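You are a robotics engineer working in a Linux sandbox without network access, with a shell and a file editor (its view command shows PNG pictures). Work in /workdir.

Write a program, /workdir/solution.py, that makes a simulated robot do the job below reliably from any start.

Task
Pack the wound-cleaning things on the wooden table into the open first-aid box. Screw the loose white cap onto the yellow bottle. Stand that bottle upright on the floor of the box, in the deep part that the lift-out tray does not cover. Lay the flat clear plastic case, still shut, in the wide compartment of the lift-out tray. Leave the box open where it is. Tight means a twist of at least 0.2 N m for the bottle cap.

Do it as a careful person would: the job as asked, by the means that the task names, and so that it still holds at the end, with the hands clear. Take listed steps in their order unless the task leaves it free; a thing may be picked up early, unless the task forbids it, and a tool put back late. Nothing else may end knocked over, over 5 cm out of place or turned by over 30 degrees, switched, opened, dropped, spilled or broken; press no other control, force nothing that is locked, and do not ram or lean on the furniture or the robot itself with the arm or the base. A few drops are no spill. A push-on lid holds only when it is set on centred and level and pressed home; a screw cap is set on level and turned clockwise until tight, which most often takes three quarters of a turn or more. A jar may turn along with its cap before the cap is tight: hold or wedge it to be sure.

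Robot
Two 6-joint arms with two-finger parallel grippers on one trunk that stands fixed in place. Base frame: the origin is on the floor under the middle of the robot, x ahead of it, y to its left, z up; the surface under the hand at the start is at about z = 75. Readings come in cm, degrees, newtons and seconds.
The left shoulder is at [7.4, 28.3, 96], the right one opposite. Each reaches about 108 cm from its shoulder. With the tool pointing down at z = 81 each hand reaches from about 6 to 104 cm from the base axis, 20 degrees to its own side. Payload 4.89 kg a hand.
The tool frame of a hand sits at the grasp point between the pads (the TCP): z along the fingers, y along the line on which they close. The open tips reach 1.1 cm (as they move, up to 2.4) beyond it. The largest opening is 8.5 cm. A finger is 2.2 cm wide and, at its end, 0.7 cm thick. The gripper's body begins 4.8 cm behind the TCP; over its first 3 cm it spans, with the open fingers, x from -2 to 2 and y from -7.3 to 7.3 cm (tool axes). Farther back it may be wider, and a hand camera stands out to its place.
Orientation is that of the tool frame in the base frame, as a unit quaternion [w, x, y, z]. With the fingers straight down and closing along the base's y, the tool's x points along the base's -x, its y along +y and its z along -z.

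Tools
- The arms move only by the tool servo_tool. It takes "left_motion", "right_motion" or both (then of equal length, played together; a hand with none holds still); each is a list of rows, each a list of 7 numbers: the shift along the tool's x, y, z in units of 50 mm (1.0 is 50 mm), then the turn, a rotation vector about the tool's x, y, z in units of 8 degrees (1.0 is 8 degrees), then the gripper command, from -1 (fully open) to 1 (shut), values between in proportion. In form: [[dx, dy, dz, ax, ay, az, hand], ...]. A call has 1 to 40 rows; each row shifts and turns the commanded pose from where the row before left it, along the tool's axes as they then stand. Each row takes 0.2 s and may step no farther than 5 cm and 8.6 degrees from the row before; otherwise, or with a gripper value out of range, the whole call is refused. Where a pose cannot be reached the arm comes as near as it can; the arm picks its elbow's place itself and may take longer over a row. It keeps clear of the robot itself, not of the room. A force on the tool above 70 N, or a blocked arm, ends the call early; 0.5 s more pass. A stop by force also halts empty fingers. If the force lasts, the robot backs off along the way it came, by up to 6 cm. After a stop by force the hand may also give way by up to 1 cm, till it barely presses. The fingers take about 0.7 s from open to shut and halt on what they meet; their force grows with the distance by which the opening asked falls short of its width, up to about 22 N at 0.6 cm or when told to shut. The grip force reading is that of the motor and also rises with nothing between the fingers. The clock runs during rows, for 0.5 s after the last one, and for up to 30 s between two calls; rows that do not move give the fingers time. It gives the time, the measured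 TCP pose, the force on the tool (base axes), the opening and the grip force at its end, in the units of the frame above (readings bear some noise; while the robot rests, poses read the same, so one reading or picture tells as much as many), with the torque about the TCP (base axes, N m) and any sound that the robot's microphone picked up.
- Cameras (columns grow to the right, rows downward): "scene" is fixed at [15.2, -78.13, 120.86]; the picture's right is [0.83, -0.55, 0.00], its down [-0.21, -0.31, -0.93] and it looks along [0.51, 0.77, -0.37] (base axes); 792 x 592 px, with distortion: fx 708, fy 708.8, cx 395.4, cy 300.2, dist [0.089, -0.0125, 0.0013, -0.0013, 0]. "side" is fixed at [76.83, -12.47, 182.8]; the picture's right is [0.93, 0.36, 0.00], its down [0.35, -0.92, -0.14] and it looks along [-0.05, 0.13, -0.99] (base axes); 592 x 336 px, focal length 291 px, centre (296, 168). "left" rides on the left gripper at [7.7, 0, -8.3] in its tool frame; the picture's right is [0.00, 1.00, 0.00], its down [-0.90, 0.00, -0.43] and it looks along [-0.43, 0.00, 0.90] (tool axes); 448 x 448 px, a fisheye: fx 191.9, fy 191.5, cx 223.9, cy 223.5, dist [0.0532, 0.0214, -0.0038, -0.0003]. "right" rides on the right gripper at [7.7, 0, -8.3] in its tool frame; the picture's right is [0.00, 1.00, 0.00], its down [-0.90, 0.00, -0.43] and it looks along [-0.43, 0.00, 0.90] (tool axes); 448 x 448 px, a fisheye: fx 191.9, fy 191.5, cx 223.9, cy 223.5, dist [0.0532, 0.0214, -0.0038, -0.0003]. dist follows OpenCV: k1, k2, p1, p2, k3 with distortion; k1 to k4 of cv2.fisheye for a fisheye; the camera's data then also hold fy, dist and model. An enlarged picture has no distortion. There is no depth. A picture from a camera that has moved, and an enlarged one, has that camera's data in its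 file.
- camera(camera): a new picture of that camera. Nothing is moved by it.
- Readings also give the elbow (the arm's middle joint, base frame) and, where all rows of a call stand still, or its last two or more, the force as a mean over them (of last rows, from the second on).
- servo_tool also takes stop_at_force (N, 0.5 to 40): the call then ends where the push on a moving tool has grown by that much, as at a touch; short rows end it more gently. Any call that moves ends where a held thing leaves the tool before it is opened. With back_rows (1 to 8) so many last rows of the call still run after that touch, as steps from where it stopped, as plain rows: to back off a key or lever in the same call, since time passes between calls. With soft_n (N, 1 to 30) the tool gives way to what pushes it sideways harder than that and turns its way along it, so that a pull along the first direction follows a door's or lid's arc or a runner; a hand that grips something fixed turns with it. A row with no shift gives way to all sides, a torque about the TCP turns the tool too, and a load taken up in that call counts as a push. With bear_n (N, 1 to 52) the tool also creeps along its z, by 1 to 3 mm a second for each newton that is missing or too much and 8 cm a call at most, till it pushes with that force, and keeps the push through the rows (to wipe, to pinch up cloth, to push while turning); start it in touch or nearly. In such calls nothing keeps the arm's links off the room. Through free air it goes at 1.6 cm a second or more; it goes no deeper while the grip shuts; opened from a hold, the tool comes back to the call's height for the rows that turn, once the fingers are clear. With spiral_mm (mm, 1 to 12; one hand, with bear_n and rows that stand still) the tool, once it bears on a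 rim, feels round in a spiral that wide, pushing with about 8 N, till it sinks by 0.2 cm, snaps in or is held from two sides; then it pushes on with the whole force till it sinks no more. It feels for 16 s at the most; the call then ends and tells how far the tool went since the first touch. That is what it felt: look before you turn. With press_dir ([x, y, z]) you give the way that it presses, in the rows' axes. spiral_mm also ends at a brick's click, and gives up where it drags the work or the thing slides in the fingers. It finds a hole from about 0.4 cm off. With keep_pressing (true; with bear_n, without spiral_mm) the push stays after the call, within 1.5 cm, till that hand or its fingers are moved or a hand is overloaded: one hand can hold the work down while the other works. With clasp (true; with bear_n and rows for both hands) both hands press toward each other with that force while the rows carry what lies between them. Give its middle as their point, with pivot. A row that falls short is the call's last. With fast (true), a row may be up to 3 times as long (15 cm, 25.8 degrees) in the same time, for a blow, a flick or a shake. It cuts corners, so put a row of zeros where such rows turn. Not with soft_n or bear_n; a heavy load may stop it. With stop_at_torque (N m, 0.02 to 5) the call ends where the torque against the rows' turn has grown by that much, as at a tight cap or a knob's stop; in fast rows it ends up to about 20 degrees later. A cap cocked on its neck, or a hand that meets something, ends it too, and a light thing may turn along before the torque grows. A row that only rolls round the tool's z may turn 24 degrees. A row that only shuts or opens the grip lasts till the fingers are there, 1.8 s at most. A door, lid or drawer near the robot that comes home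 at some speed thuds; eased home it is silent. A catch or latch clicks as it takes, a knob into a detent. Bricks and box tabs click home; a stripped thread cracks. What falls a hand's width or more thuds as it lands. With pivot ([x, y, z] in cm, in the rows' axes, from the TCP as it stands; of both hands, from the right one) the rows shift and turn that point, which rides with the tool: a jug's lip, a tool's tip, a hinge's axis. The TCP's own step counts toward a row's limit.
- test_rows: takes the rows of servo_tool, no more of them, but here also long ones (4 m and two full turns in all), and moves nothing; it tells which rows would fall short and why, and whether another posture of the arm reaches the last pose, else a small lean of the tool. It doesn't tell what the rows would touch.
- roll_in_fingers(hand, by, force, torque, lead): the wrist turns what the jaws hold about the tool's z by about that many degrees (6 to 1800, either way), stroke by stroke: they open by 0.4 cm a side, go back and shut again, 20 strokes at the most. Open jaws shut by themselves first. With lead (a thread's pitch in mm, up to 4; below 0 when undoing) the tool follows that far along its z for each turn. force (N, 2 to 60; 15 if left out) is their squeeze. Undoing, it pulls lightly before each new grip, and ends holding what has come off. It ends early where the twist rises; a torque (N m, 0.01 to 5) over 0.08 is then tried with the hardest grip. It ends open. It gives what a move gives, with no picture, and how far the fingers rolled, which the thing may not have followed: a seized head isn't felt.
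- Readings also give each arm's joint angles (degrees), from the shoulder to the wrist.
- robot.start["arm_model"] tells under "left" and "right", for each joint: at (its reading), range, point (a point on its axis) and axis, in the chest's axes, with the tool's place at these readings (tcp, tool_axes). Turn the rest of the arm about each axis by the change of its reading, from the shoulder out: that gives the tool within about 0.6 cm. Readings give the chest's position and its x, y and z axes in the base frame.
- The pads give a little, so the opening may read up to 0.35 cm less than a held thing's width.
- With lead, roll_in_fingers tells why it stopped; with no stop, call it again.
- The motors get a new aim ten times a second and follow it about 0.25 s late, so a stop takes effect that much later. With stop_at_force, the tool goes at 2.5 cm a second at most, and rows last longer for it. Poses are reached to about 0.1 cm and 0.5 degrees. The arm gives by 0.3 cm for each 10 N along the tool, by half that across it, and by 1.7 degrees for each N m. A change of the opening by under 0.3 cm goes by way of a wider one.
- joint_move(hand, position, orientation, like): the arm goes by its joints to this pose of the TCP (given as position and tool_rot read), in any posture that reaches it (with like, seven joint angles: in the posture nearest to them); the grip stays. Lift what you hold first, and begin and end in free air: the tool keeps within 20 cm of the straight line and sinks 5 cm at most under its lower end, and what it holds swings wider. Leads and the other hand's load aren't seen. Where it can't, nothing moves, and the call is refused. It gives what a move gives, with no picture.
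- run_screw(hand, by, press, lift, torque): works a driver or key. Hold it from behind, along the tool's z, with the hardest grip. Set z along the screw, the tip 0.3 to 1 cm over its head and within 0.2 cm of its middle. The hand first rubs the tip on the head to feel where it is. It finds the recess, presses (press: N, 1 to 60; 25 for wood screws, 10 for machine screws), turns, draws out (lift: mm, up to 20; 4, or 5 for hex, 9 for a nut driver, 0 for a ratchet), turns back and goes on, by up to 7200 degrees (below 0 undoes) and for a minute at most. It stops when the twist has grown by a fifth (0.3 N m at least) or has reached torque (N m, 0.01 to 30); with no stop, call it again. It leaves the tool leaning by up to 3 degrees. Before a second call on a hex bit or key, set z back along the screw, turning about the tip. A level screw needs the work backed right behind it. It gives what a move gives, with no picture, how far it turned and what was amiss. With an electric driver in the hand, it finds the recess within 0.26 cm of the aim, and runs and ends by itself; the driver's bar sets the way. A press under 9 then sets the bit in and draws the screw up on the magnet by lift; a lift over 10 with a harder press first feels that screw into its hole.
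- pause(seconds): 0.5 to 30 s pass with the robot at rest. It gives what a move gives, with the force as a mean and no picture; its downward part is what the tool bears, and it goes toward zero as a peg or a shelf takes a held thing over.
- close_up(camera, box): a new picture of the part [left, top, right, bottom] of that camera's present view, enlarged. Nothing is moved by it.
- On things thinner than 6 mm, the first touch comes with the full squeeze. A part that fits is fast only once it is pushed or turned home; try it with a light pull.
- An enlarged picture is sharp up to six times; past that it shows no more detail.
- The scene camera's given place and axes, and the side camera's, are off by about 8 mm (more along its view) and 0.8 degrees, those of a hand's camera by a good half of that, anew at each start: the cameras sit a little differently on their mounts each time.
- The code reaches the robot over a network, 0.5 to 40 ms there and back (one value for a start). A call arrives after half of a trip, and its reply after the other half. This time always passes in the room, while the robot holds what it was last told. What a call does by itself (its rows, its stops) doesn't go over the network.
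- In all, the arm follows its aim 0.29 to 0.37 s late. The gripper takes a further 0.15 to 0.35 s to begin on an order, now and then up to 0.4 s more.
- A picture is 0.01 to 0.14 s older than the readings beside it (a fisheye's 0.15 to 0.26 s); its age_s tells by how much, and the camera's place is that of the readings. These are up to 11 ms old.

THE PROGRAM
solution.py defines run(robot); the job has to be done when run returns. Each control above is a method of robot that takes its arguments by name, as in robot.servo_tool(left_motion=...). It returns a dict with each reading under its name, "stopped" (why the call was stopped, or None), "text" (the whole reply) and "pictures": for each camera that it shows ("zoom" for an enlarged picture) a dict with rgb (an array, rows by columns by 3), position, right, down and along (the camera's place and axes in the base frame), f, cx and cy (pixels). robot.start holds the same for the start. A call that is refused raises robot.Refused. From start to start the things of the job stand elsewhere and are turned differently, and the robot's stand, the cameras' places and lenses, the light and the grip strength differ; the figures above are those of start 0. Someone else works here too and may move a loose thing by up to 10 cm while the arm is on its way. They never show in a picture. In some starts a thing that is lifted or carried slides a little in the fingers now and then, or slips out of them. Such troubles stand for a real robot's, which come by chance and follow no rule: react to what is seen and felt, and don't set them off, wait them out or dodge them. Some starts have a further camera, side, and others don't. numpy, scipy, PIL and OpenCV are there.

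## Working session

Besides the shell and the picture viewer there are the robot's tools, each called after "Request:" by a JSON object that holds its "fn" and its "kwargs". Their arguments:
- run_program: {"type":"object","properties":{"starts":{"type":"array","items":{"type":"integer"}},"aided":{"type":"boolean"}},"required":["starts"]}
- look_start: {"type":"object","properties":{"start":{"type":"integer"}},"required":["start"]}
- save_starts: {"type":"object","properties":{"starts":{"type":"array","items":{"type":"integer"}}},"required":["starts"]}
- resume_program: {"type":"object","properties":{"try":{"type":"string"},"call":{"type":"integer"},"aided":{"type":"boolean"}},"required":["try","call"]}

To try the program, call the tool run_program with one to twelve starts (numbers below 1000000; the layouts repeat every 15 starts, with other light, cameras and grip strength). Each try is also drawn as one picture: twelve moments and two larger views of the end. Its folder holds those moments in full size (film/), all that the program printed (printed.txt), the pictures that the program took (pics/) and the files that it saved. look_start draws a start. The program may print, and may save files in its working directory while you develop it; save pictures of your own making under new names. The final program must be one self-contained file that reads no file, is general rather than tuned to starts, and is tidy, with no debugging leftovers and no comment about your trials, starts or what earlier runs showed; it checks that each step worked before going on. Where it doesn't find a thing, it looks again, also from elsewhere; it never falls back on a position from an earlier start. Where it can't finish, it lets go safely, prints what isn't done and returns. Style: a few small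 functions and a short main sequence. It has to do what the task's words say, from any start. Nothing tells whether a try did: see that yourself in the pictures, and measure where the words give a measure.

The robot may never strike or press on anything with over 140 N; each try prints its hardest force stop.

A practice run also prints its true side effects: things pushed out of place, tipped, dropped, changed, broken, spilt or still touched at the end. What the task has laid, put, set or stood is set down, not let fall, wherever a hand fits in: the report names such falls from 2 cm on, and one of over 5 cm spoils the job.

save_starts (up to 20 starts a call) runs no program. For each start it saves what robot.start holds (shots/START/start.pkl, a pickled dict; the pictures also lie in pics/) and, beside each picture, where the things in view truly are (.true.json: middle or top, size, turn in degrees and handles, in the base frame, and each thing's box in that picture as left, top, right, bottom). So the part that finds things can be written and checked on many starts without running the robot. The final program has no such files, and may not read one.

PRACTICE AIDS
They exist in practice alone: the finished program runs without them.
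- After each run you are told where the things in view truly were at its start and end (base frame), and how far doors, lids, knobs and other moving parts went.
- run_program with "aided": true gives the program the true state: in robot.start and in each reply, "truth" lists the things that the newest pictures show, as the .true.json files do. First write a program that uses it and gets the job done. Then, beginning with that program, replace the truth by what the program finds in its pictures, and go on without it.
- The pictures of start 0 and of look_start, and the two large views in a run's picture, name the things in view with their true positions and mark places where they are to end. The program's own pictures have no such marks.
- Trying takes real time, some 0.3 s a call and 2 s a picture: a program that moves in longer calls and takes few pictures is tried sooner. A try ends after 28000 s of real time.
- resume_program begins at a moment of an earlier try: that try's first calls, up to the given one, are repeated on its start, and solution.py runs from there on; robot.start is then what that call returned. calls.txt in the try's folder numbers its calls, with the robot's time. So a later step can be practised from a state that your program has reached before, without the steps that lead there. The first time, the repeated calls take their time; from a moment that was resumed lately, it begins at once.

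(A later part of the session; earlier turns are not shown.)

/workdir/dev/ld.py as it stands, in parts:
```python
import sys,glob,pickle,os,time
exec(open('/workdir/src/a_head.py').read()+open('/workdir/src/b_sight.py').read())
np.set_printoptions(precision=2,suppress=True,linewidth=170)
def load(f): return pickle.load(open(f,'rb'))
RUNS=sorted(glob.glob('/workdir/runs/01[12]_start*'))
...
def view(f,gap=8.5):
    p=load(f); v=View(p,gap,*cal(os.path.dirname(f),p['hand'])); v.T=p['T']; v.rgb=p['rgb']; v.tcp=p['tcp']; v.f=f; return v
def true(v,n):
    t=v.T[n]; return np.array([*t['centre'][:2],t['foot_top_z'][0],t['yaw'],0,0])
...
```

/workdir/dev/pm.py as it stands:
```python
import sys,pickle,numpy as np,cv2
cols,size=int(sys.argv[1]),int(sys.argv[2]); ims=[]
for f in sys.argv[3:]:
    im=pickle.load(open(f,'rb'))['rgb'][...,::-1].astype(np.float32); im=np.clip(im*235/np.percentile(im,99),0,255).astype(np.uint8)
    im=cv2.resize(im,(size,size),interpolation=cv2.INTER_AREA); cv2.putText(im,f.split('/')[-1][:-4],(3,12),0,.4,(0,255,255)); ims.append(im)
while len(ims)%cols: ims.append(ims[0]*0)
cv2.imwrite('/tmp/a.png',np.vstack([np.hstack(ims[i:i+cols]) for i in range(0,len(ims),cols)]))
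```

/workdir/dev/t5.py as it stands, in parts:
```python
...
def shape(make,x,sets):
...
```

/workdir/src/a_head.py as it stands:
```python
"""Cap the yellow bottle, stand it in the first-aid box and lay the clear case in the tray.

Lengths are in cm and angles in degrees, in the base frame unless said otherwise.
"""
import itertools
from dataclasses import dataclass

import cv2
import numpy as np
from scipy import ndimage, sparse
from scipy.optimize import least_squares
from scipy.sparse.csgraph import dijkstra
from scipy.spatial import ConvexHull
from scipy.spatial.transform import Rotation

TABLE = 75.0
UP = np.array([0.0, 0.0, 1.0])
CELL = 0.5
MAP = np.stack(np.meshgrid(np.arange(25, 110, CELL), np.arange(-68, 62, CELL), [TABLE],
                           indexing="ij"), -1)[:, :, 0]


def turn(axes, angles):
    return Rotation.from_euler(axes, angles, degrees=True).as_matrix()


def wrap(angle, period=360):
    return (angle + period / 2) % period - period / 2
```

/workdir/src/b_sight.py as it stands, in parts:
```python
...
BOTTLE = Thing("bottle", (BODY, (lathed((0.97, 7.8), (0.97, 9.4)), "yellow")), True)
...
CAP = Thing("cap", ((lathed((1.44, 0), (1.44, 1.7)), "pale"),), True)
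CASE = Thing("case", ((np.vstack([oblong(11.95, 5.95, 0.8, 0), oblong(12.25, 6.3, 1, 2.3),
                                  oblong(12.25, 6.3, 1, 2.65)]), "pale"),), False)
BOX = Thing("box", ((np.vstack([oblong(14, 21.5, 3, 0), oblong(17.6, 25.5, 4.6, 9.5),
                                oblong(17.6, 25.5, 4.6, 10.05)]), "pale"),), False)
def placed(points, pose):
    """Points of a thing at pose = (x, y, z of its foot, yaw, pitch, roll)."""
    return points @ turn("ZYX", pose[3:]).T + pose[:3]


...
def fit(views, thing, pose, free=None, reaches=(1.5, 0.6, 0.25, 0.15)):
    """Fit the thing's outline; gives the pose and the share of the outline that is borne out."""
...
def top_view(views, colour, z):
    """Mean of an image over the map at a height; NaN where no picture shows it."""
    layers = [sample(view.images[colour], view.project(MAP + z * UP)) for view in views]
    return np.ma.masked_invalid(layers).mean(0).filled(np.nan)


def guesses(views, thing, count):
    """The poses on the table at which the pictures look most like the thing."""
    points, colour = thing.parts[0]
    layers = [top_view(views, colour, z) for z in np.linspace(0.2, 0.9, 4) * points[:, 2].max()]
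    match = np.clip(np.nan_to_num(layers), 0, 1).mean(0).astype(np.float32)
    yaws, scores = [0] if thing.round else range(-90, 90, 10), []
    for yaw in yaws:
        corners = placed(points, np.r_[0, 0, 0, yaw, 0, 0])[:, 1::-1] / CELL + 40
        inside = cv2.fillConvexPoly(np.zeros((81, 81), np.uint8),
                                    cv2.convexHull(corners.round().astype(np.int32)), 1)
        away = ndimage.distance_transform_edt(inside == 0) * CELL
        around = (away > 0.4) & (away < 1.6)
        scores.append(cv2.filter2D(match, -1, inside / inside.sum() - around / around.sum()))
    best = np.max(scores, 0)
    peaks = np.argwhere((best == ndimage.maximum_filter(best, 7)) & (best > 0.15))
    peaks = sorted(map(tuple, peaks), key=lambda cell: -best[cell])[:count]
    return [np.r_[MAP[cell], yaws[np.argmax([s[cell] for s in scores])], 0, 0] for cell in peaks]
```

View /tmp/a.png

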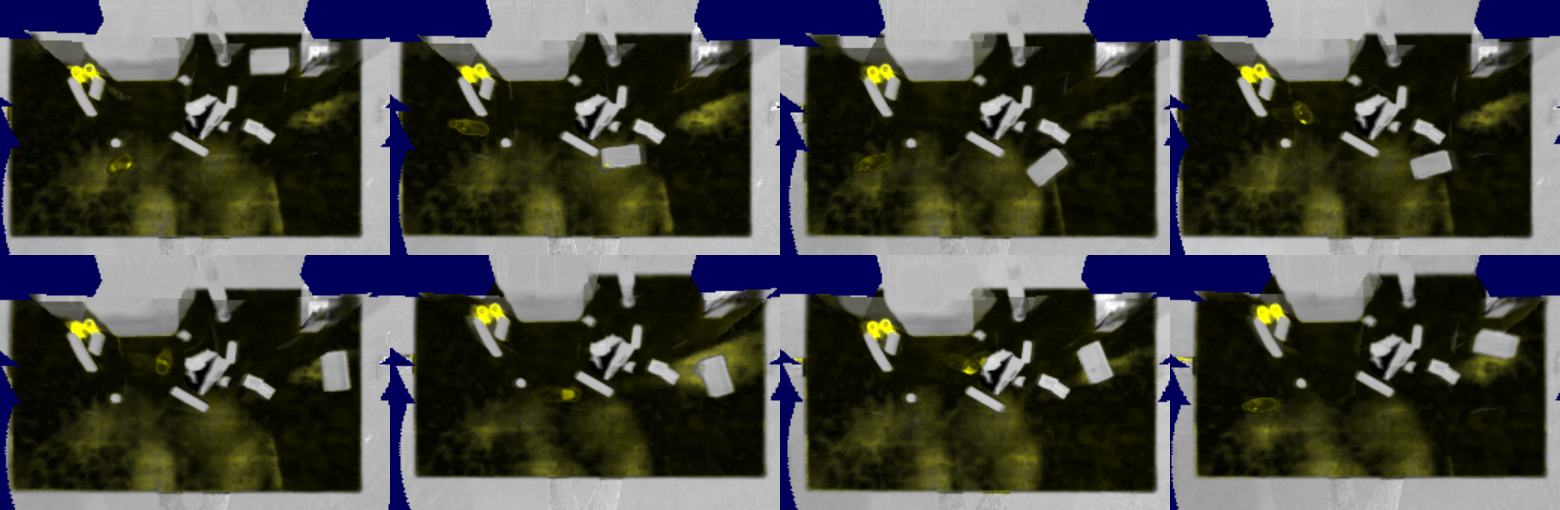

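View /tmp/b.png

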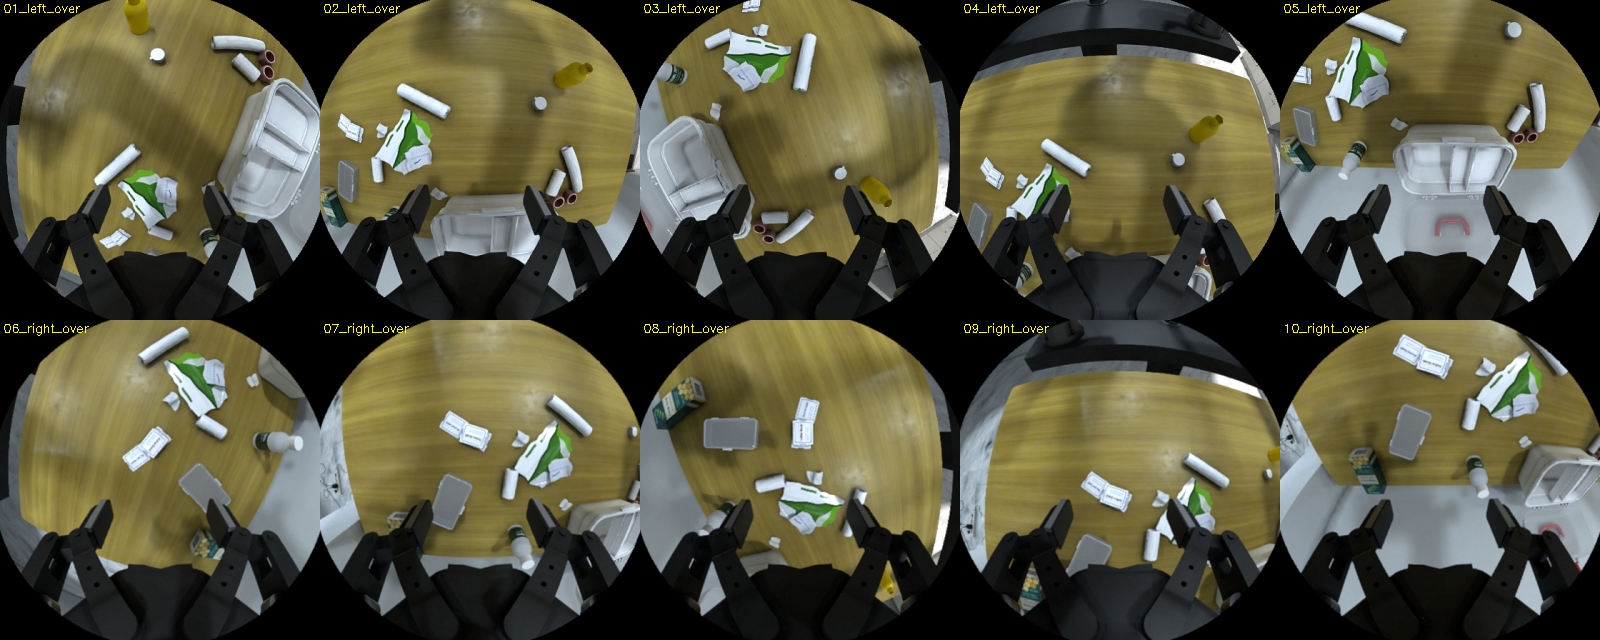

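```bash
cd /workdir && cat dev/events.py; python3 - <<'E'
import pickle,glob
p=pickle.load(open(glob.glob('/workdir/runs/012_start5/*_lover.pkl')[0],'rb'))
for n,t in p['T'].items():
    if any(k in n for k in('tray','box','case','well')): print(n,{k:v for k,v in t.items() if k not in('box','name')})
E
python3 dev/events.py runs/012_start* 2>&1 | cut -c1-220 | head -50
```

```text
import sys,re,numpy as np
for f in sys.argv[1:]:
    last=None
    for l in open(f):
        m=re.match(r'\s+held (\w+) \[(.*?)\] yaw (\S+) tilt (\S+) z \[(.*?),.*t (\S+) gap',l)
        if m:
            v=np.array(m[2].split(),float)
            if last and last[0]==m[1] and np.linalg.norm(v-last[1])>.3: print(f.split('/')[1],'slid',m[1],(v-last[1]).round(1),'tilt',m[4],'z',last[2],m[5],'t',m[6])
            last=m[1],v,m[5]
        elif ' gap ' in l[:10] or l.startswith('right gap') or 'SLIP' in l: last=None
        if 'MOVED' in l and ('76.1]' in l or '79.7]' in l or '75.9]' in l): print(f.split('/')[1],l.strip()[:120])
first-aid box well {'top': [90.6, 8.3, 75.3], 'size': [10.0, 13.2], 'yaw': -89.0}
clear plastic case {'centre': [90.1, 21.3, 87.7], 'size': [12.1, 6.2, 2.3], 'yaw': 1.0, 'tilt': 1, 'foot_top_z': [86.5, 88.9]}
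wide tray well {'top': [90.3, 21.3, 81.8], 'size': [7.0, 13.6], 'yaw': -89.0}
clear case lid {'centre': [90.1, 21.3, 89.3], 'handles': [[90.2, 17.9, 89.0]], 'moves': 'turns', 'axis': [-1.0, -0.02, 0.0], 'pivot': [90.1, 24.5, 88.9], 'now': -0.0, 'shut_open': [0.0, 95.0]}
lift-out tray {'centre': [90.4, 19.3, 83.1], 'size': [12.6, 15.6, 3.3], 'yaw': -89.0, 'tilt': 0, 'foot_top_z': [81.4, 84.8]}
first-aid box {'centre': [90.7, 13.9, 80.2], 'size': [25.6, 19.0, 10.5], 'yaw': -89.0, 'tilt': 0, 'foot_top_z': [75.0, 85.5]}
first-aid box lid {'centre': [103.9, 14.2, 94.2], 'handles': [[103.2, 7.1, 102.8]], 'moves': 'turns', 'axis': [-0.02, 1.0, 0.0], 'pivot': [99.9, 14.1, 85.1], 'now': 96.8, 'shut_open': [0.0, 90.0]}
Traceback (most recent call last):
  File "/workdir/dev/events.py", line 4, in <module>
    for l in open(f):
             ~~~~^^^
IsADirectoryError: [Errno 21] Is a directory: 'runs/012_start10'
```

```bash
cd /workdir && python3 dev/events.py runs/01[12]_start*/log.txt 2>&1 | cut -c1-200 | head -50; grep -h "slip" runs/01[12]_start*/printed.txt | cut -c1-200; ls runs/012_start7 | tail -12; python3 dev/pm.py 4 400 runs/012_start5/*_{box,bover,bdone,case_shut,lover,lin,ldone}.pkl
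```

```text
011_start2 slid bottle [0.5 0.  0.5] tilt 5 z 75.6 74.9 t 213.2
011_start2 MOVED clear plastic case [57.7, -15.5, 76.1] [50.4, -16.2, 76.1] -83.0 -84.0 0 t 242.8
011_start2 slid case [ 0.  -0.  -0.6] tilt 0 z 78.1 78.7 t 261.8
011_start2 slid case [ 3.3 -0.   2.6] tilt 0 z 78.2 75.0 t 299.5
011_start3 slid bottle [-0.4 -0.1  0.2] tilt 0 z 75.4 75.0 t 69.9
011_start3 slid case [-0.3 -2.   3.2] tilt 0 z 78.1 75.0 t 234.4
011_start3 MOVED clear plastic case [45.0, 0.9, 76.1] [39.1, 3.2, 76.1] 171.0 172.0 0 t 249.7
012_start11 MOVED clear plastic case [70.7, -49.2, 76.1] [77.2, -55.4, 76.1] -174.0 -173.0 0 t 219.7
012_start12 slid case [ 0.   0.  -0.3] tilt 0 z 78.3 78.6 t 252.3
012_start13 slid case [-0.1  0.  -0.4] tilt 1 z 77.7 78.1 t 258.5
012_start13 slid case [ 9.9 -3.4  1.2] tilt 0 z 78.3 75.0 t 290.8
012_start14 slid bottle [0.4 0.4 0.3] tilt 10 z 75.5 74.9 t 195.8
012_start14 slid bottle [ 1.5 -0.5 -0.6] tilt 22 z 74.9 74.5 t 198.7
012_start14 slid case [-0.  -0.  -0.4] tilt 0 z 78.4 78.5 t 237.4
012_start14 slid case [0.3 0.  0.4] tilt 2 z 77.7 77.4 t 275.5
slip case_in 299.5 [73.02 21.4  81.64] -> [70.7, 21.5, 76.1] 0
slip bring_case 234.4 [45.06  3.04 80.74] -> [45.0, 0.9, 76.1] 0
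slip case_in 290.8 [59.81 16.55 81.52] -> [50.7, 12.9, 76.1] 0
39_ldone_z.pkl
40_box.pkl
40_box_z.pkl
calls.txt
film
film.png
fix_left.npy
fix_right.npy
log.txt
pics
printed.txt
solution.py
```

View /tmp/a.png

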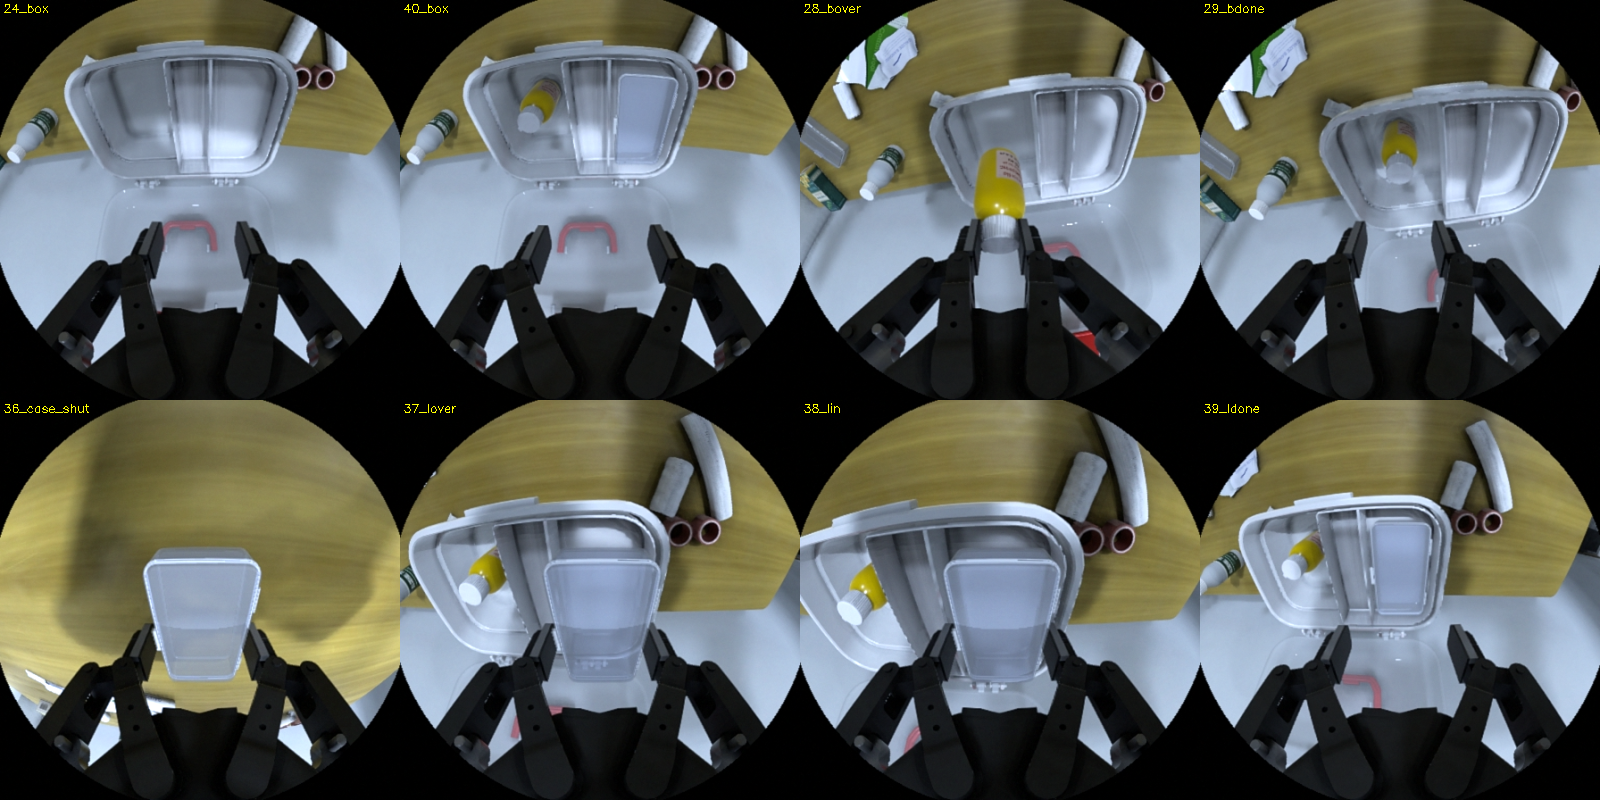

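```bash
cd /workdir && python3 dev/pm.py 4 400 runs/012_start5/*_{hold_shut,neck_left,neck_right,screwed}.pkl runs/012_start9/*_{hold_shut,neck_left,neck_right,screwed}.pkl; grep -A22 "neck\|STOP" runs/012_start5/log.txt | grep -v held | sed -n 18,52p | cut -c1-330; python3 - <<'E'
import pickle
s=pickle.load(open('/workdir/shots/0/start.pkl','rb'))
for j in s['arm_model']['left']['joints'] if isinstance(s['arm_model']['left'],dict) and 'joints' in s['arm_model']['left'] else [s['arm_model']['left']]: print(j)
E
```

```text
left gap 0 -> 2.72 43.9 F [0.7, -1.1, 0.1] T [0.0, 0.02, -0.01]
left to [62.03 23.04 81.18] err [-0.15  0.   -0.05]  F [-0.2, 0.2, 0.7] T [0.01, 0.04, 0.03] gap 2.72 43.0 t 116.2
left to [53.24 17.56 81.2 ] err [-0.09 -0.1  -0.02]  F [0.4, 0.0, 0.1] T [0.0, 0.0, -0.01] gap 2.72 44.0 t 118.1
--
STOP stopped in row 13 (left hand): the force on the tool changed by as much as was asked; the 
left to [44.8 12.2 85. ] err [-0.01  0.05  1.2 ] [-0.06 -0.1   0.25] F [-0.1, -0.6, 0.9] T [0.02, -0.02, -0.02] gap 2.72 43.4 t 129.9
 left [44.79 12.25 86.2 ] yaw 120.3 j6 141.9 F [-0.1, -0.6, 0.9] T [0.02, -0.02, -0.02] gap 2.72 43.4 t 129.9 ["stopped in row 13 (left hand): the force on the tool changed by as much as was asked; the commanded pose now lies on the row's line, as far along as the tool got"]
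 left [44.82 12.44 86.18] yaw 120.1 j6 141.2 F [-2.2, -8.4, 9.2] T [-0.24, 0.01, 0.0] gap 2.72 44.0 t 147.2 ['the left tool went since the first touch: [0.04, 0.2, 0.01]']
      truth antiseptic bottle [44.9, 12.3, 79.8] -140.0 1 [75.0, 84.6] {}
      truth bottle cap [44.9, 12.3, 84.2] -27.0 1 [83.3, 85.1] {}
 left [44.81 12.48 85.98] yaw -151.8 j6 -130.7 F [-2.3, -8.1, 4.3] T [-0.31, -0.1, 0.0] gap 2.72 43.8 t 154.6 []
      truth antiseptic bottle [44.8, 12.4, 79.8] -140.0 1 [75.0, 84.6] {}
      truth bottle cap [44.9, 12.5, 84.0] 61.0 1 [83.1, 84.9] {}
left gap 4.5 -> 4.53 0.1 F [-0.5, 0.5, 0.2] T [0.03, 0.02, -0.02]
left gap 0 -> 2.75 43.2 F [2.2, -5.6, 1.6] T [-0.16, -0.07, 0.04]
STOP stopped in row 14 (left hand): the torque grew by the amount asked; the commanded pose is 
 left [44.89 12.42 85.78] yaw -46.8 j6 -25.7 F [-0.8, -0.5, -0.2] T [0.01, -0.03, -0.34] gap 2.75 44.4 t 165.4 ['stopped in row 14 (left hand): the torque grew by the amount asked; the commanded pose is now the measured one']
      truth antiseptic bottle [44.7, 12.5, 79.8] -139.0 1 [75.0, 84.6] {}
      truth bottle cap [44.8, 12.5, 83.9] -13.0 1 [83.0, 84.9] {}
 left [44.91 12.41 85.78] yaw -49.2 j6 -28.2 F [1.4, -1.8, 0.5] T [-0.05, -0.05, 0.3] gap 2.75 44.1 t 167.3 []
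   right T [-0.02, 0.0, -0.33]
 left [44.93 12.37 85.78] yaw -53.4 j6 -32.3 F [-0.6, -0.2, -0.2] T [-0.1, -0.06, 0.38] gap 2.75 43.8 t 169.2 []
   right T [-0.01, 0.09, -0.34]
 left [44.91 12.38 85.78] yaw -57.1 j6 -36.1 F [-0.1, -1.9, 0.2] T [-0.05, -0.02, 0.37] gap 2.75 43.7 t 171.1 []
   right T [-0.05, 0.04, -0.36]
      truth antiseptic bottle [44.8, 12.4, 79.8] -141.0 2 [75.0, 84.6] {}
      truth bottle cap [44.9, 12.5, 83.9] -23.0 2 [83.0, 84.9] {}
left gap 5.5 -> 5.5 0.0 F [-0.4, 0.2, 0.5] T [0.0, -0.01, 0.01]
left to [44.9 12.3 95. ] err [-0.08  0.01 -0.06]  F [0.3, 0.2, -0.5] T [-0.01, 0.02, 0.0] gap 5.5 0.1 t 174.2
left to [44.9 12.3 95. ] err [0.15 0.03 0.13] [0.11 0.34 0.11] F [-0.5, -0.2, -0.1] T [-0.03, -0.02, 0.03] gap 5.5 0.1 t 177.1
right gap 8.5 -> 8.53 0.1 F [-0.2, 0.4, 0.9] T [-0.04, 0.0, 0.03]
right to [49.4   4.51 79.  ] err [-0.02  0.28 -0.01] [-0.23 -0.08  0.04] F [-0.3, -0.7, -0.9] T [0.03, 0.03, 0.01] gap 8.53 0.1 t 181.7
right to [50.9   1.91 95.  ] err [ 0.06 -0.34 -0.08] [-0.04  0.07 -0.08] F [-0.1, 0.6, -0.5] T [0.02, 0.0, 0.04] gap 8.53 0.0 t 184.0
right to [ 55 -38 104] err [ 0.19 -0.1  -0.13] [0.23 0.   0.11] F [0.1, -0.6, 0.4] T [-0.04, 0.0, 0.02] gap 8.53 0.0 t 187.9
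left to [90.42 16.3  98.66] err [ 0.11 -0.15  0.07] [ 0.11 -0.27  0.03] F [-0.4, 0.4, -0.2] T [0.01, -0.01, -0.02] gap 5.5 0.1 t 191.4
{'at': [-5.67, -0.38, 0.0, 97.62, 97.24, 90.0, -5.68], 'range': [[-170.0, 170.0], [-95.0, 112.0], [0.0, 0.0], [2.0, 164.0], [-66.0, 273.0], [-170.0, 170.0], [-175.0, 175.0]], 'point': [[6.0, 42.0, 0.0], [7.36, 28.27, 0.0], [7.36, 28.27, 0.0], [5.79, 41.28, 42.5], [44.49, 45.12, 37.56], [45.74, 32.48, 37.56], [55.69, 33.46, 27.56]], 'axis': [[0.0, 0.0, -1.0], [-0.0987, 0.9951, 0.0], [0.0, 0.0, 0.0], [-0.0987, 0.9951, 0.0], [0.0987, -0.9951, 0.0], [0.9951, 0.0987, 0.0], [0.0, 0.0, 1.0]], 'slides': [False, False, False, False, False, False, False], 'tcp': [55.69, 33.46, 13.36], 'tool_axes': [[-1.0, 0.0002, 0.0], [0.0002, 1.0, 0.0], [0.0, 0.0, -1.0]]}
```

View /tmp/a.png

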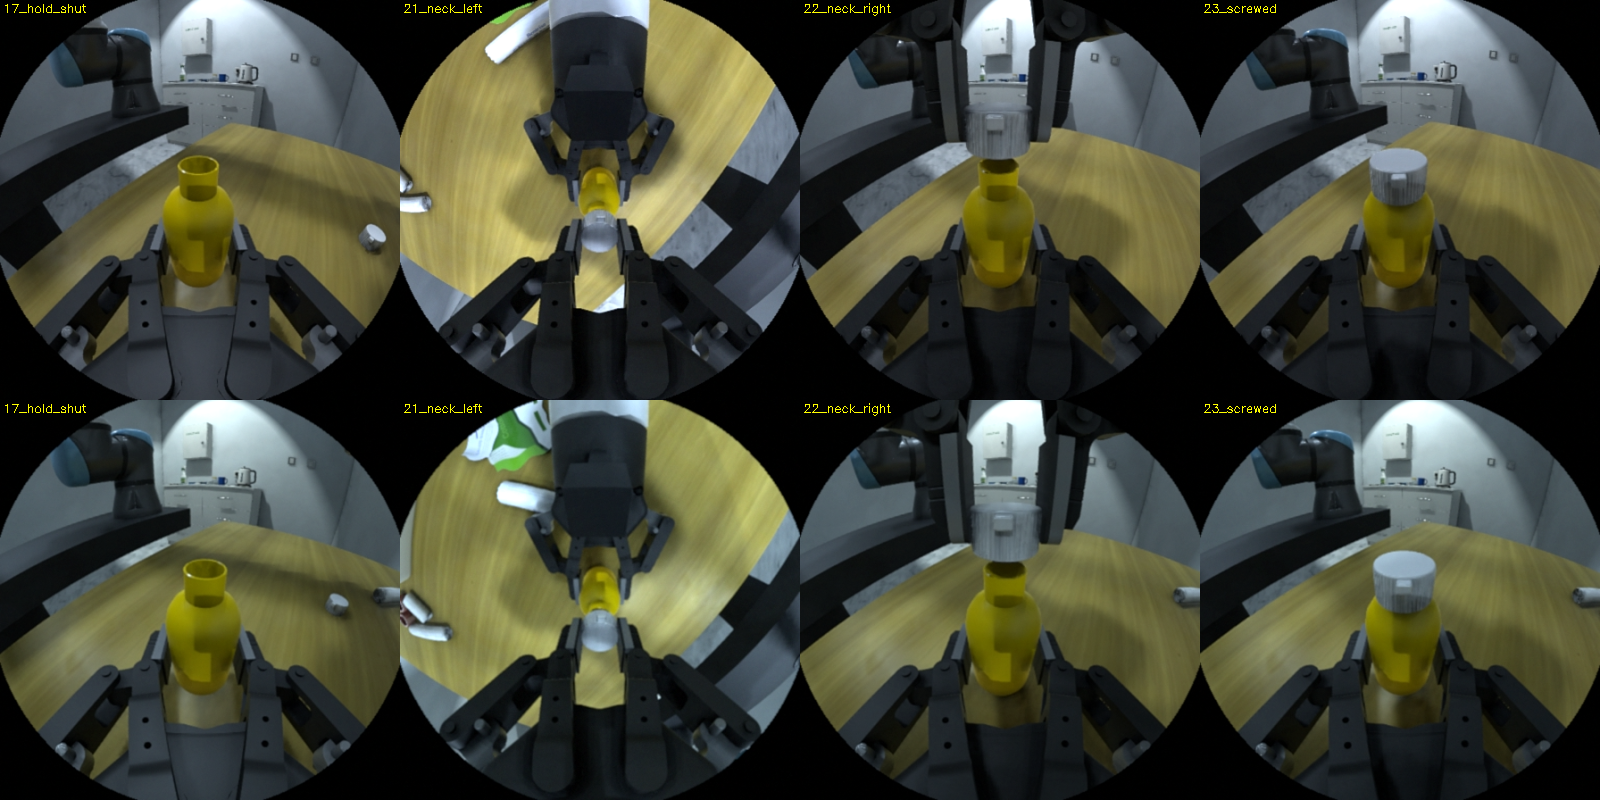

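```bash
cd /workdir && python3 - <<'E'
s=open('src/b_sight.py').read()
old=s[s.index('def guesses('):]
new='''def table_top(views):
    """The cells of the map that lie within the outline of the wood."""
    labels, _ = ndimage.label(ndimage.binary_opening(top_view(views, "pale", 0) < 0.5, iterations=4))
    wood = np.argwhere(labels == np.bincount(labels.ravel(), labels.ravel() > 0).argmax())
    return filled(wood, MAP.shape[:2])


def filled(cells, shape):
    """An image that is true within the convex hull of some (row, column) points."""
    hull = cv2.convexHull(np.round(cells[:, ::-1]).astype(np.int32))
    return cv2.fillConvexPoly(np.zeros(shape, np.uint8), hull, 1) > 0


def guesses(views, thing, count=8):
    """The poses on the table at which the pictures look most like the thing."""
    points, colour = thing.parts[0]
    layers = [top_view(views, colour, z) for z in np.linspace(0.2, 0.9, 4) * points[:, 2].max()]
    match = np.float32(np.clip(np.nan_to_num(layers), 0, 1).mean(0) * table_top(views))
    yaws, scores = [0] if thing.round else range(-90, 90, 10), []
    for yaw in yaws:
        inside = filled(placed(points, np.r_[0, 0, 0, yaw, 0, 0])[:, :2] / CELL + 40, (81, 81))
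        away = ndimage.distance_transform_edt(~inside) * CELL
        around = (away > 0.4) & (away < 1.6)
        scores.append(cv2.filter2D(match, -1, inside / inside.sum() - around / around.sum()))
    best = np.max(scores, 0)
    peaks = np.argwhere((best == ndimage.maximum_filter(best, 7)) & (best > 0.15))
    peaks = sorted(map(tuple, peaks), key=lambda cell: -best[cell])[:count]
    return [np.r_[MAP[cell], yaws[np.argmax([s[cell] for s in scores])], 0, 0] for cell in peaks]
'''
open('src/b_sight.py','w').write(s.replace(old,new))
E
cat > dev/t6.py <<'E'
exec(open('/workdir/dev/ld.py').read())
for thing,name,h in ((BOX,'first-aid box','left'),(BOX,'first-aid box','*'),(BOTTLE,'antiseptic bottle','*'),(CAP,'bottle cap','*'),(CASE,'clear plastic case','*')):
    for d in RUNS:
        V=[view(f) for f in sorted(glob.glob(f'{d}/*_{h}_over.pkl'))]; t=time.time()
        T=true(view(glob.glob(f'{d}/*_box.pkl')[0]) if thing is BOX else V[-1],name); T[3]+=90*(thing is BOX)
        out=[];bad=[0]
        for i,g in enumerate(guesses(V,thing,8)):
            p,s=fit(V,thing,g); e=np.linalg.norm((p-T)[:2])
            if e<1.5: out.append(f'#{i} {np.linalg.norm((g-T)[:2]):.1f}>{e:.2f} {s:.2f}')
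            else: bad.append(round(s,2))
        print(thing.name,h,d[-7:],' | '.join(out),'bad',max(bad),round(time.time()-t,1))
E
python3 dev/t6.py
```

```text
box left _start1 #0 0.8>0.27 0.57 bad 0.2 0.7
box left _start2 #0 1.1>0.28 0.55 bad 0.21 0.7
box left _start3 #0 2.6>0.28 0.52 bad 0.07 0.7
box left start10 #0 1.1>0.33 0.57 bad 0 0.6
box left start11 #0 1.5>0.34 0.58 bad 0.09 0.6
box left start12  bad 0.13 0.6
box left start13 #0 1.5>0.33 0.59 bad 0 0.6
box left start14  bad 0.12 0.6
box left _start4 #0 0.4>0.31 0.56 bad 0.09 0.7
box left _start5 #0 1.1>0.42 0.58 bad 0 0.6
box left _start7 #0 0.4>0.45 0.57 bad 0.08 0.7
box left _start8 #0 1.1>0.45 0.55 bad 0.14 0.7
box left _start9 #0 1.4>0.36 0.59 bad 0.29 0.9
box * _start1 #0 0.4>0.22 0.61 bad 0.35 1.2
box * _start2 #0 1.1>0.23 0.62 bad 0.17 1.3
box * _start3 #0 0.4>0.34 0.61 bad 0 0.8
box * start10 #0 0.8>0.33 0.64 bad 0.15 1.2
box * start11 #0 1.8>0.32 0.65 bad 0.44 1.5
box * start12 #0 1.3>0.32 0.61 bad 0.15 1.3
box * start13 #0 0.8>0.30 0.63 bad 0.06 0.9
box * start14 #0 1.1>0.38 0.61 | #1 4.2>0.79 0.49 bad 0.14 1.3
box * _start4 #0 0.4>0.41 0.62 bad 0.15 1.5
box * _start5 #0 0.4>0.41 0.65 bad 0.07 0.9
box * _start7 #0 0.4>0.47 0.64 bad 0.5 1.7
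box * _start8 #0 1.1>0.46 0.63 bad 0.19 1.3
box * _start9 #0 1.4>0.35 0.64 bad 0.13 1.3
bottle * _start1 #0 0.4>0.05 0.78 bad 0.33 0.8
bottle * _start2 #0 1.0>0.16 0.86 bad 0.22 0.8
bottle * _start3 #0 0.6>0.13 0.88 bad 0.25 1.1
bottle * start10 #0 0.2>0.07 0.76 bad 0.22 0.8
bottle * start11 #0 0.4>0.21 0.79 bad 0.25 0.8
bottle * start12 #0 0.2>0.02 0.80 bad 0.29 0.8
bottle * start13 #0 0.3>0.16 0.68 bad 0.15 1.1
bottle * start14 #0 0.7>0.11 0.93 bad 0.29 0.9
bottle * _start4 #0 0.9>0.04 0.94 bad 0.2 1.1
bottle * _start5 #0 0.1>0.13 0.70 bad 0.31 0.9
bottle * _start7 #0 0.2>0.19 0.80 bad 0.2 1.1
bottle * _start8 #0 0.3>0.08 0.76 bad 0.2 0.8
bottle * _start9 #0 1.1>0.09 0.93 bad 0.2 1.2
cap * _start1 #0 0.1>0.15 0.90 bad 0.63 1.6
cap * _start2 #0 0.1>0.16 0.94 bad 0.6 1.6
cap * _start3 #0 0.1>0.08 0.94 bad 0.6 1.6
cap * start10 #0 0.1>0.20 0.96 bad 0.63 1.6
cap * start11 #0 0.1>0.26 0.94 bad 0.61 1.6
cap * start12 #0 0.1>0.15 0.91 bad 0.6 1.5
cap * start13 #0 0.1>0.14 0.92 bad 0.61 1.5
cap * start14 #0 0.1>0.08 1.00 bad 0.61 1.6
cap * _start4 #0 0.1>0.13 0.86 bad 0.63 1.5
cap * _start5 #0 0.1>0.08 1.00 bad 0.6 1.6
cap * _start7 #0 0.1>0.15 0.86 bad 0.6 1.7
cap * _start8 #0 0.1>0.11 0.96 bad 0.6 1.8
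cap * _start9 #0 0.1>0.24 0.92 bad 0.69 1.9
case * _start1 #0 0.3>0.27 0.97 bad 0.35 2.3
case * _start2 #0 0.2>0.21 0.84 bad 0.67 2.4
case * _start3 #0 0.4>0.11 0.92 bad 0.29 2.0
case * start10 #0 0.3>0.14 0.93 bad 0.36 2.2
case * start11 #0 0.4>0.25 0.99 bad 0.46 3.1
case * start12 #2 0.2>0.20 0.84 bad 0.28 2.2
case * start13 #0 0.1>0.21 1.00 bad 0.71 2.3
case * start14 #0 0.6>0.10 0.96 bad 0.29 2.4
case * _start4 #0 0.4>0.26 0.87 bad 0.44 2.2
case * _start5 #0 0.5>0.11 0.96 bad 0.31 2.2
case * _start7 #0 0.4>0.17 0.90 bad 0.47 2.2
case * _start8 #0 0.9>0.08 0.94 bad 0.37 2.2
case * _start9 #0 0.4>0.08 0.79 bad 0.42 1.9
```

```bash
cd /workdir && cat > dev/t8.py <<'E'
exec(open('/workdir/dev/ld.py').read())
for h in ('left','*'):
  for d in RUNS:
    V=[view(f) for f in sorted(glob.glob(f'{d}/*_{h}_over.pkl'))]
    T=true(view(glob.glob(f'{d}/*_box.pkl')[0]),'first-aid box'); T[3]+=90
    out=[]
    for g in guesses(V,BOX,4):
        p,s=fit(V,BOX,g,reaches=(4,3,1.5,.6,.25,.15)); out.append(f'{(g-T)[[0,1,3]].round()}>{(p-T)[[0,1,3]].round(1)} {s:.2f}')
    print(h,d[-7:],T[:2],' | '.join(out[:3]))
E
python3 dev/t8.py
```

```text
left _start1 [90.7 13.9] [-1. -0. -1.]>[-0.1 -0.2  0.2] 0.57 | [-7. 48. -1.]>[-6.7 47.6 -1. ] 0.00 | [ -6.  44. -11.]>[ -6.2  44.1 -11. ] 0.00
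left _start2 [90.7 13.9] [-1. -1. -1.]>[-0.1 -0.3 -0. ] 0.55 | [-26. -23. -31.]>[-25.9 -22.2 -30.6] 0.22 | [ -7.  47. -11.]>[ -6.7  47.1 -11. ] 0.00
left _start3 [90.7  8.9] [-2. -1. -1.]>[-0.3  0.  -0.1] 0.54 | [-54.  -1. -11.]>[-54.2  -1.4 -11. ] 0.00 | [-13.  40.  79.]>[-13.2  39.6  79. ] 0.00
left start10 [90.7 13.9] [-1. -1. -1.]>[-0.2 -0.3  0.1] 0.57 | [ -6.  47. -11.]>[ -6.2  47.1 -11. ] 0.00 | [-23. -21.  19.]>[-18.8 -19.1  27.2] 0.09
left start11 [90.7 13.9] [-1. -1. -1.]>[-0.3 -0.2  0. ] 0.58 | [ -7.  47. -11.]>[ -6.7  47.1 -11. ] 0.00 | [-23. -21.  19.]>[-20.5 -20.6   7.8] 0.14
left start12 [95.7  8.9] [-4. -1. -1.]>[-0.2  0.2  0.2] 0.58 | [-10.  38.  79.]>[-10.2  38.1  79. ] 0.00 | [-17.  40.  79.]>[-17.2  40.1  79. ] 0.00
left start13 [90.7  8.9] [-1. -1. -1.]>[-0.2  0.2  0.1] 0.59 | [-11.  40.  79.]>[-11.2  40.1  79. ] 0.00 | [-5. 38. 79.]>[-4.7 38.1 79. ] 0.00
left start14 [95.6  8.9] [-5. -1.  9.]>[-0.3  0.2  0.2] 0.56 | [-18.  40.  79.]>[-18.1  40.1  79. ] 0.00 | [-11.  38.  79.]>[-11.1  38.1  79. ] 0.00
left _start4 [85.7 13.9] [-0. -0. -1.]>[-0.3 -0.2  0. ] 0.56 | [-59. -26.  -1.]>[-59.2 -26.4  -1. ] 0.00 | [-2. 48. -1.]>[-2.2 47.6 -1. ] 0.00
left _start5 [90.7 13.9] [-1. -1. -1.]>[-0.3 -0.3  0.1] 0.58 | [-7. 48. -1.]>[-7.2 47.6 -1. ] 0.00 | [ -8.  38. -91.]>[ -7.7  38.1 -91. ] 0.00
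left _start7 [85.7 13.9] [-0. -0. -1.]>[-0.4 -0.3  0.2] 0.57 | [-61. -27.  -1.]>[-60.7 -27.4  -1. ] 0.00 | [-61. -31. -21.]>[-68.3 -30.2  -0.5] 0.48
left _start8 [90.7 13.9] [-1. -1. -1.]>[-0.3 -0.3  0.1] 0.55 | [ -7.  47. -11.]>[ -6.7  47.1 -11. ] 0.00 | [-56.  -9. -11.]>[-55.7  -8.9 -11. ] 0.00
left _start9 [85.7 18.9] [-0. -1. -1.]>[-0.3 -0.2 -0. ] 0.59 | [-61. -31. -21.]>[-68. -29.  -1.] 0.57 | [-61. -36. -21.]>[-68.1 -35.2   0.5] 0.45
* _start1 [90.7 13.9] [-0. -0. -1.]>[-0.1 -0.2  0.3] 0.61 | [  0. -35.  -1.]>[  2.  -37.9   0.5] 0.34 | [ -0. -45.  -1.]>[  2.4 -46.1   2.1] 0.35
* _start2 [90.7 13.9] [-1. -1. -1.]>[-0.1 -0.2  0.1] 0.62 | [  4. -34.   9.]>[  6.5 -34.3  12.3] 0.11 | [-49. -66.  79.]>[-49.2 -65.9  79. ] 0.00
* _start3 [90.7  8.9] [-0. -0. -1.]>[-0.3 -0.2  0.1] 0.61 | [  4. -31.  19.]>[  9.5 -30.   38.9] 0.10 | [-14. -68.  79.]>[-14.2 -67.9  79. ] 0.00
* start10 [90.7 13.9] [-1. -0. -1.]>[-0.2 -0.3  0.2] 0.64 | [  4. -35.   9.]>[  7.3 -33.6  21.2] 0.10 | [ -6.  47. -11.]>[ -6.2  47.1 -11. ] 0.00
* start11 [90.7 13.9] [-1. -1. -1.]>[-0.3 -0.1  0.2] 0.65 | [  4. -34.  19.]>[  6.9 -33.2  19.3] 0.15 | [-15. -66.  79.]>[-15.2 -66.9  95.2] 0.46
* start12 [95.7  8.9] [-1.  1.  9.]>[-0.2 -0.2  0.3] 0.61 | [ -3.  -5. -91.]>[  3.6  -3.9 -89.7] 0.50 | [  3. -33.   9.]>[  7.9 -31.6  28.8] 0.15
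* start13 [90.7  8.9] [-1. -0. -1.]>[-0.2 -0.2  0.2] 0.63 | [  5. -30.  19.]>[  9.6 -29.8  39.2] 0.10 | [-11.  40.  79.]>[-11.2  40.1  79. ] 0.00
* start14 [95.6  8.9] [-1. -1. -1.]>[-0.2 -0.3  0.5] 0.60 | [-1.  4. -1.]>[-0.2 -0.3  0.5] 0.60 | [ -3.  -5. -91.]>[  3.6  -4.  -89.4] 0.53
* _start4 [85.7 13.9] [-0. -0. -1.]>[-0.2 -0.3  0.2] 0.62 | [-2. 48. -1.]>[-2.2 47.6 -1. ] 0.00 | [  5. -34.  19.]>[  7.  -33.2  19.5] 0.13
* _start5 [90.7 13.9] [-0. -0. -1.]>[-0.3 -0.3  0.1] 0.65 | [-7. 48. -1.]>[-7.2 47.6 -1. ] 0.00 | [  5. -35.  19.]>[  7.4 -33.6  20.6] 0.09
* _start7 [85.7 13.9] [-0. -0. -1.]>[-0.4 -0.3  0.2] 0.64 | [  4. -34.  19.]>[  7.5 -33.3  22. ] 0.06 | [  1. -48. -11.]>[  4.9 -60.2 -91.3] 0.54
* _start8 [90.7 13.9] [-1. -1. -1.]>[-0.3 -0.3  0.3] 0.62 | [  4. -34.   9.]>[  5.8 -35.1   7.7] 0.08 | [-50. -66.  79.]>[-49.7 -66.4  79. ] 0.00
* _start9 [85.7 18.9] [-0. -1. -1.]>[-0.3 -0.2  0.2] 0.64 | [-61. -61.  -1.]>[-60.7 -61.4  -1. ] 0.00 | [-61. -65. -91.]>[-60.7 -65.4 -91. ] 0.00
```

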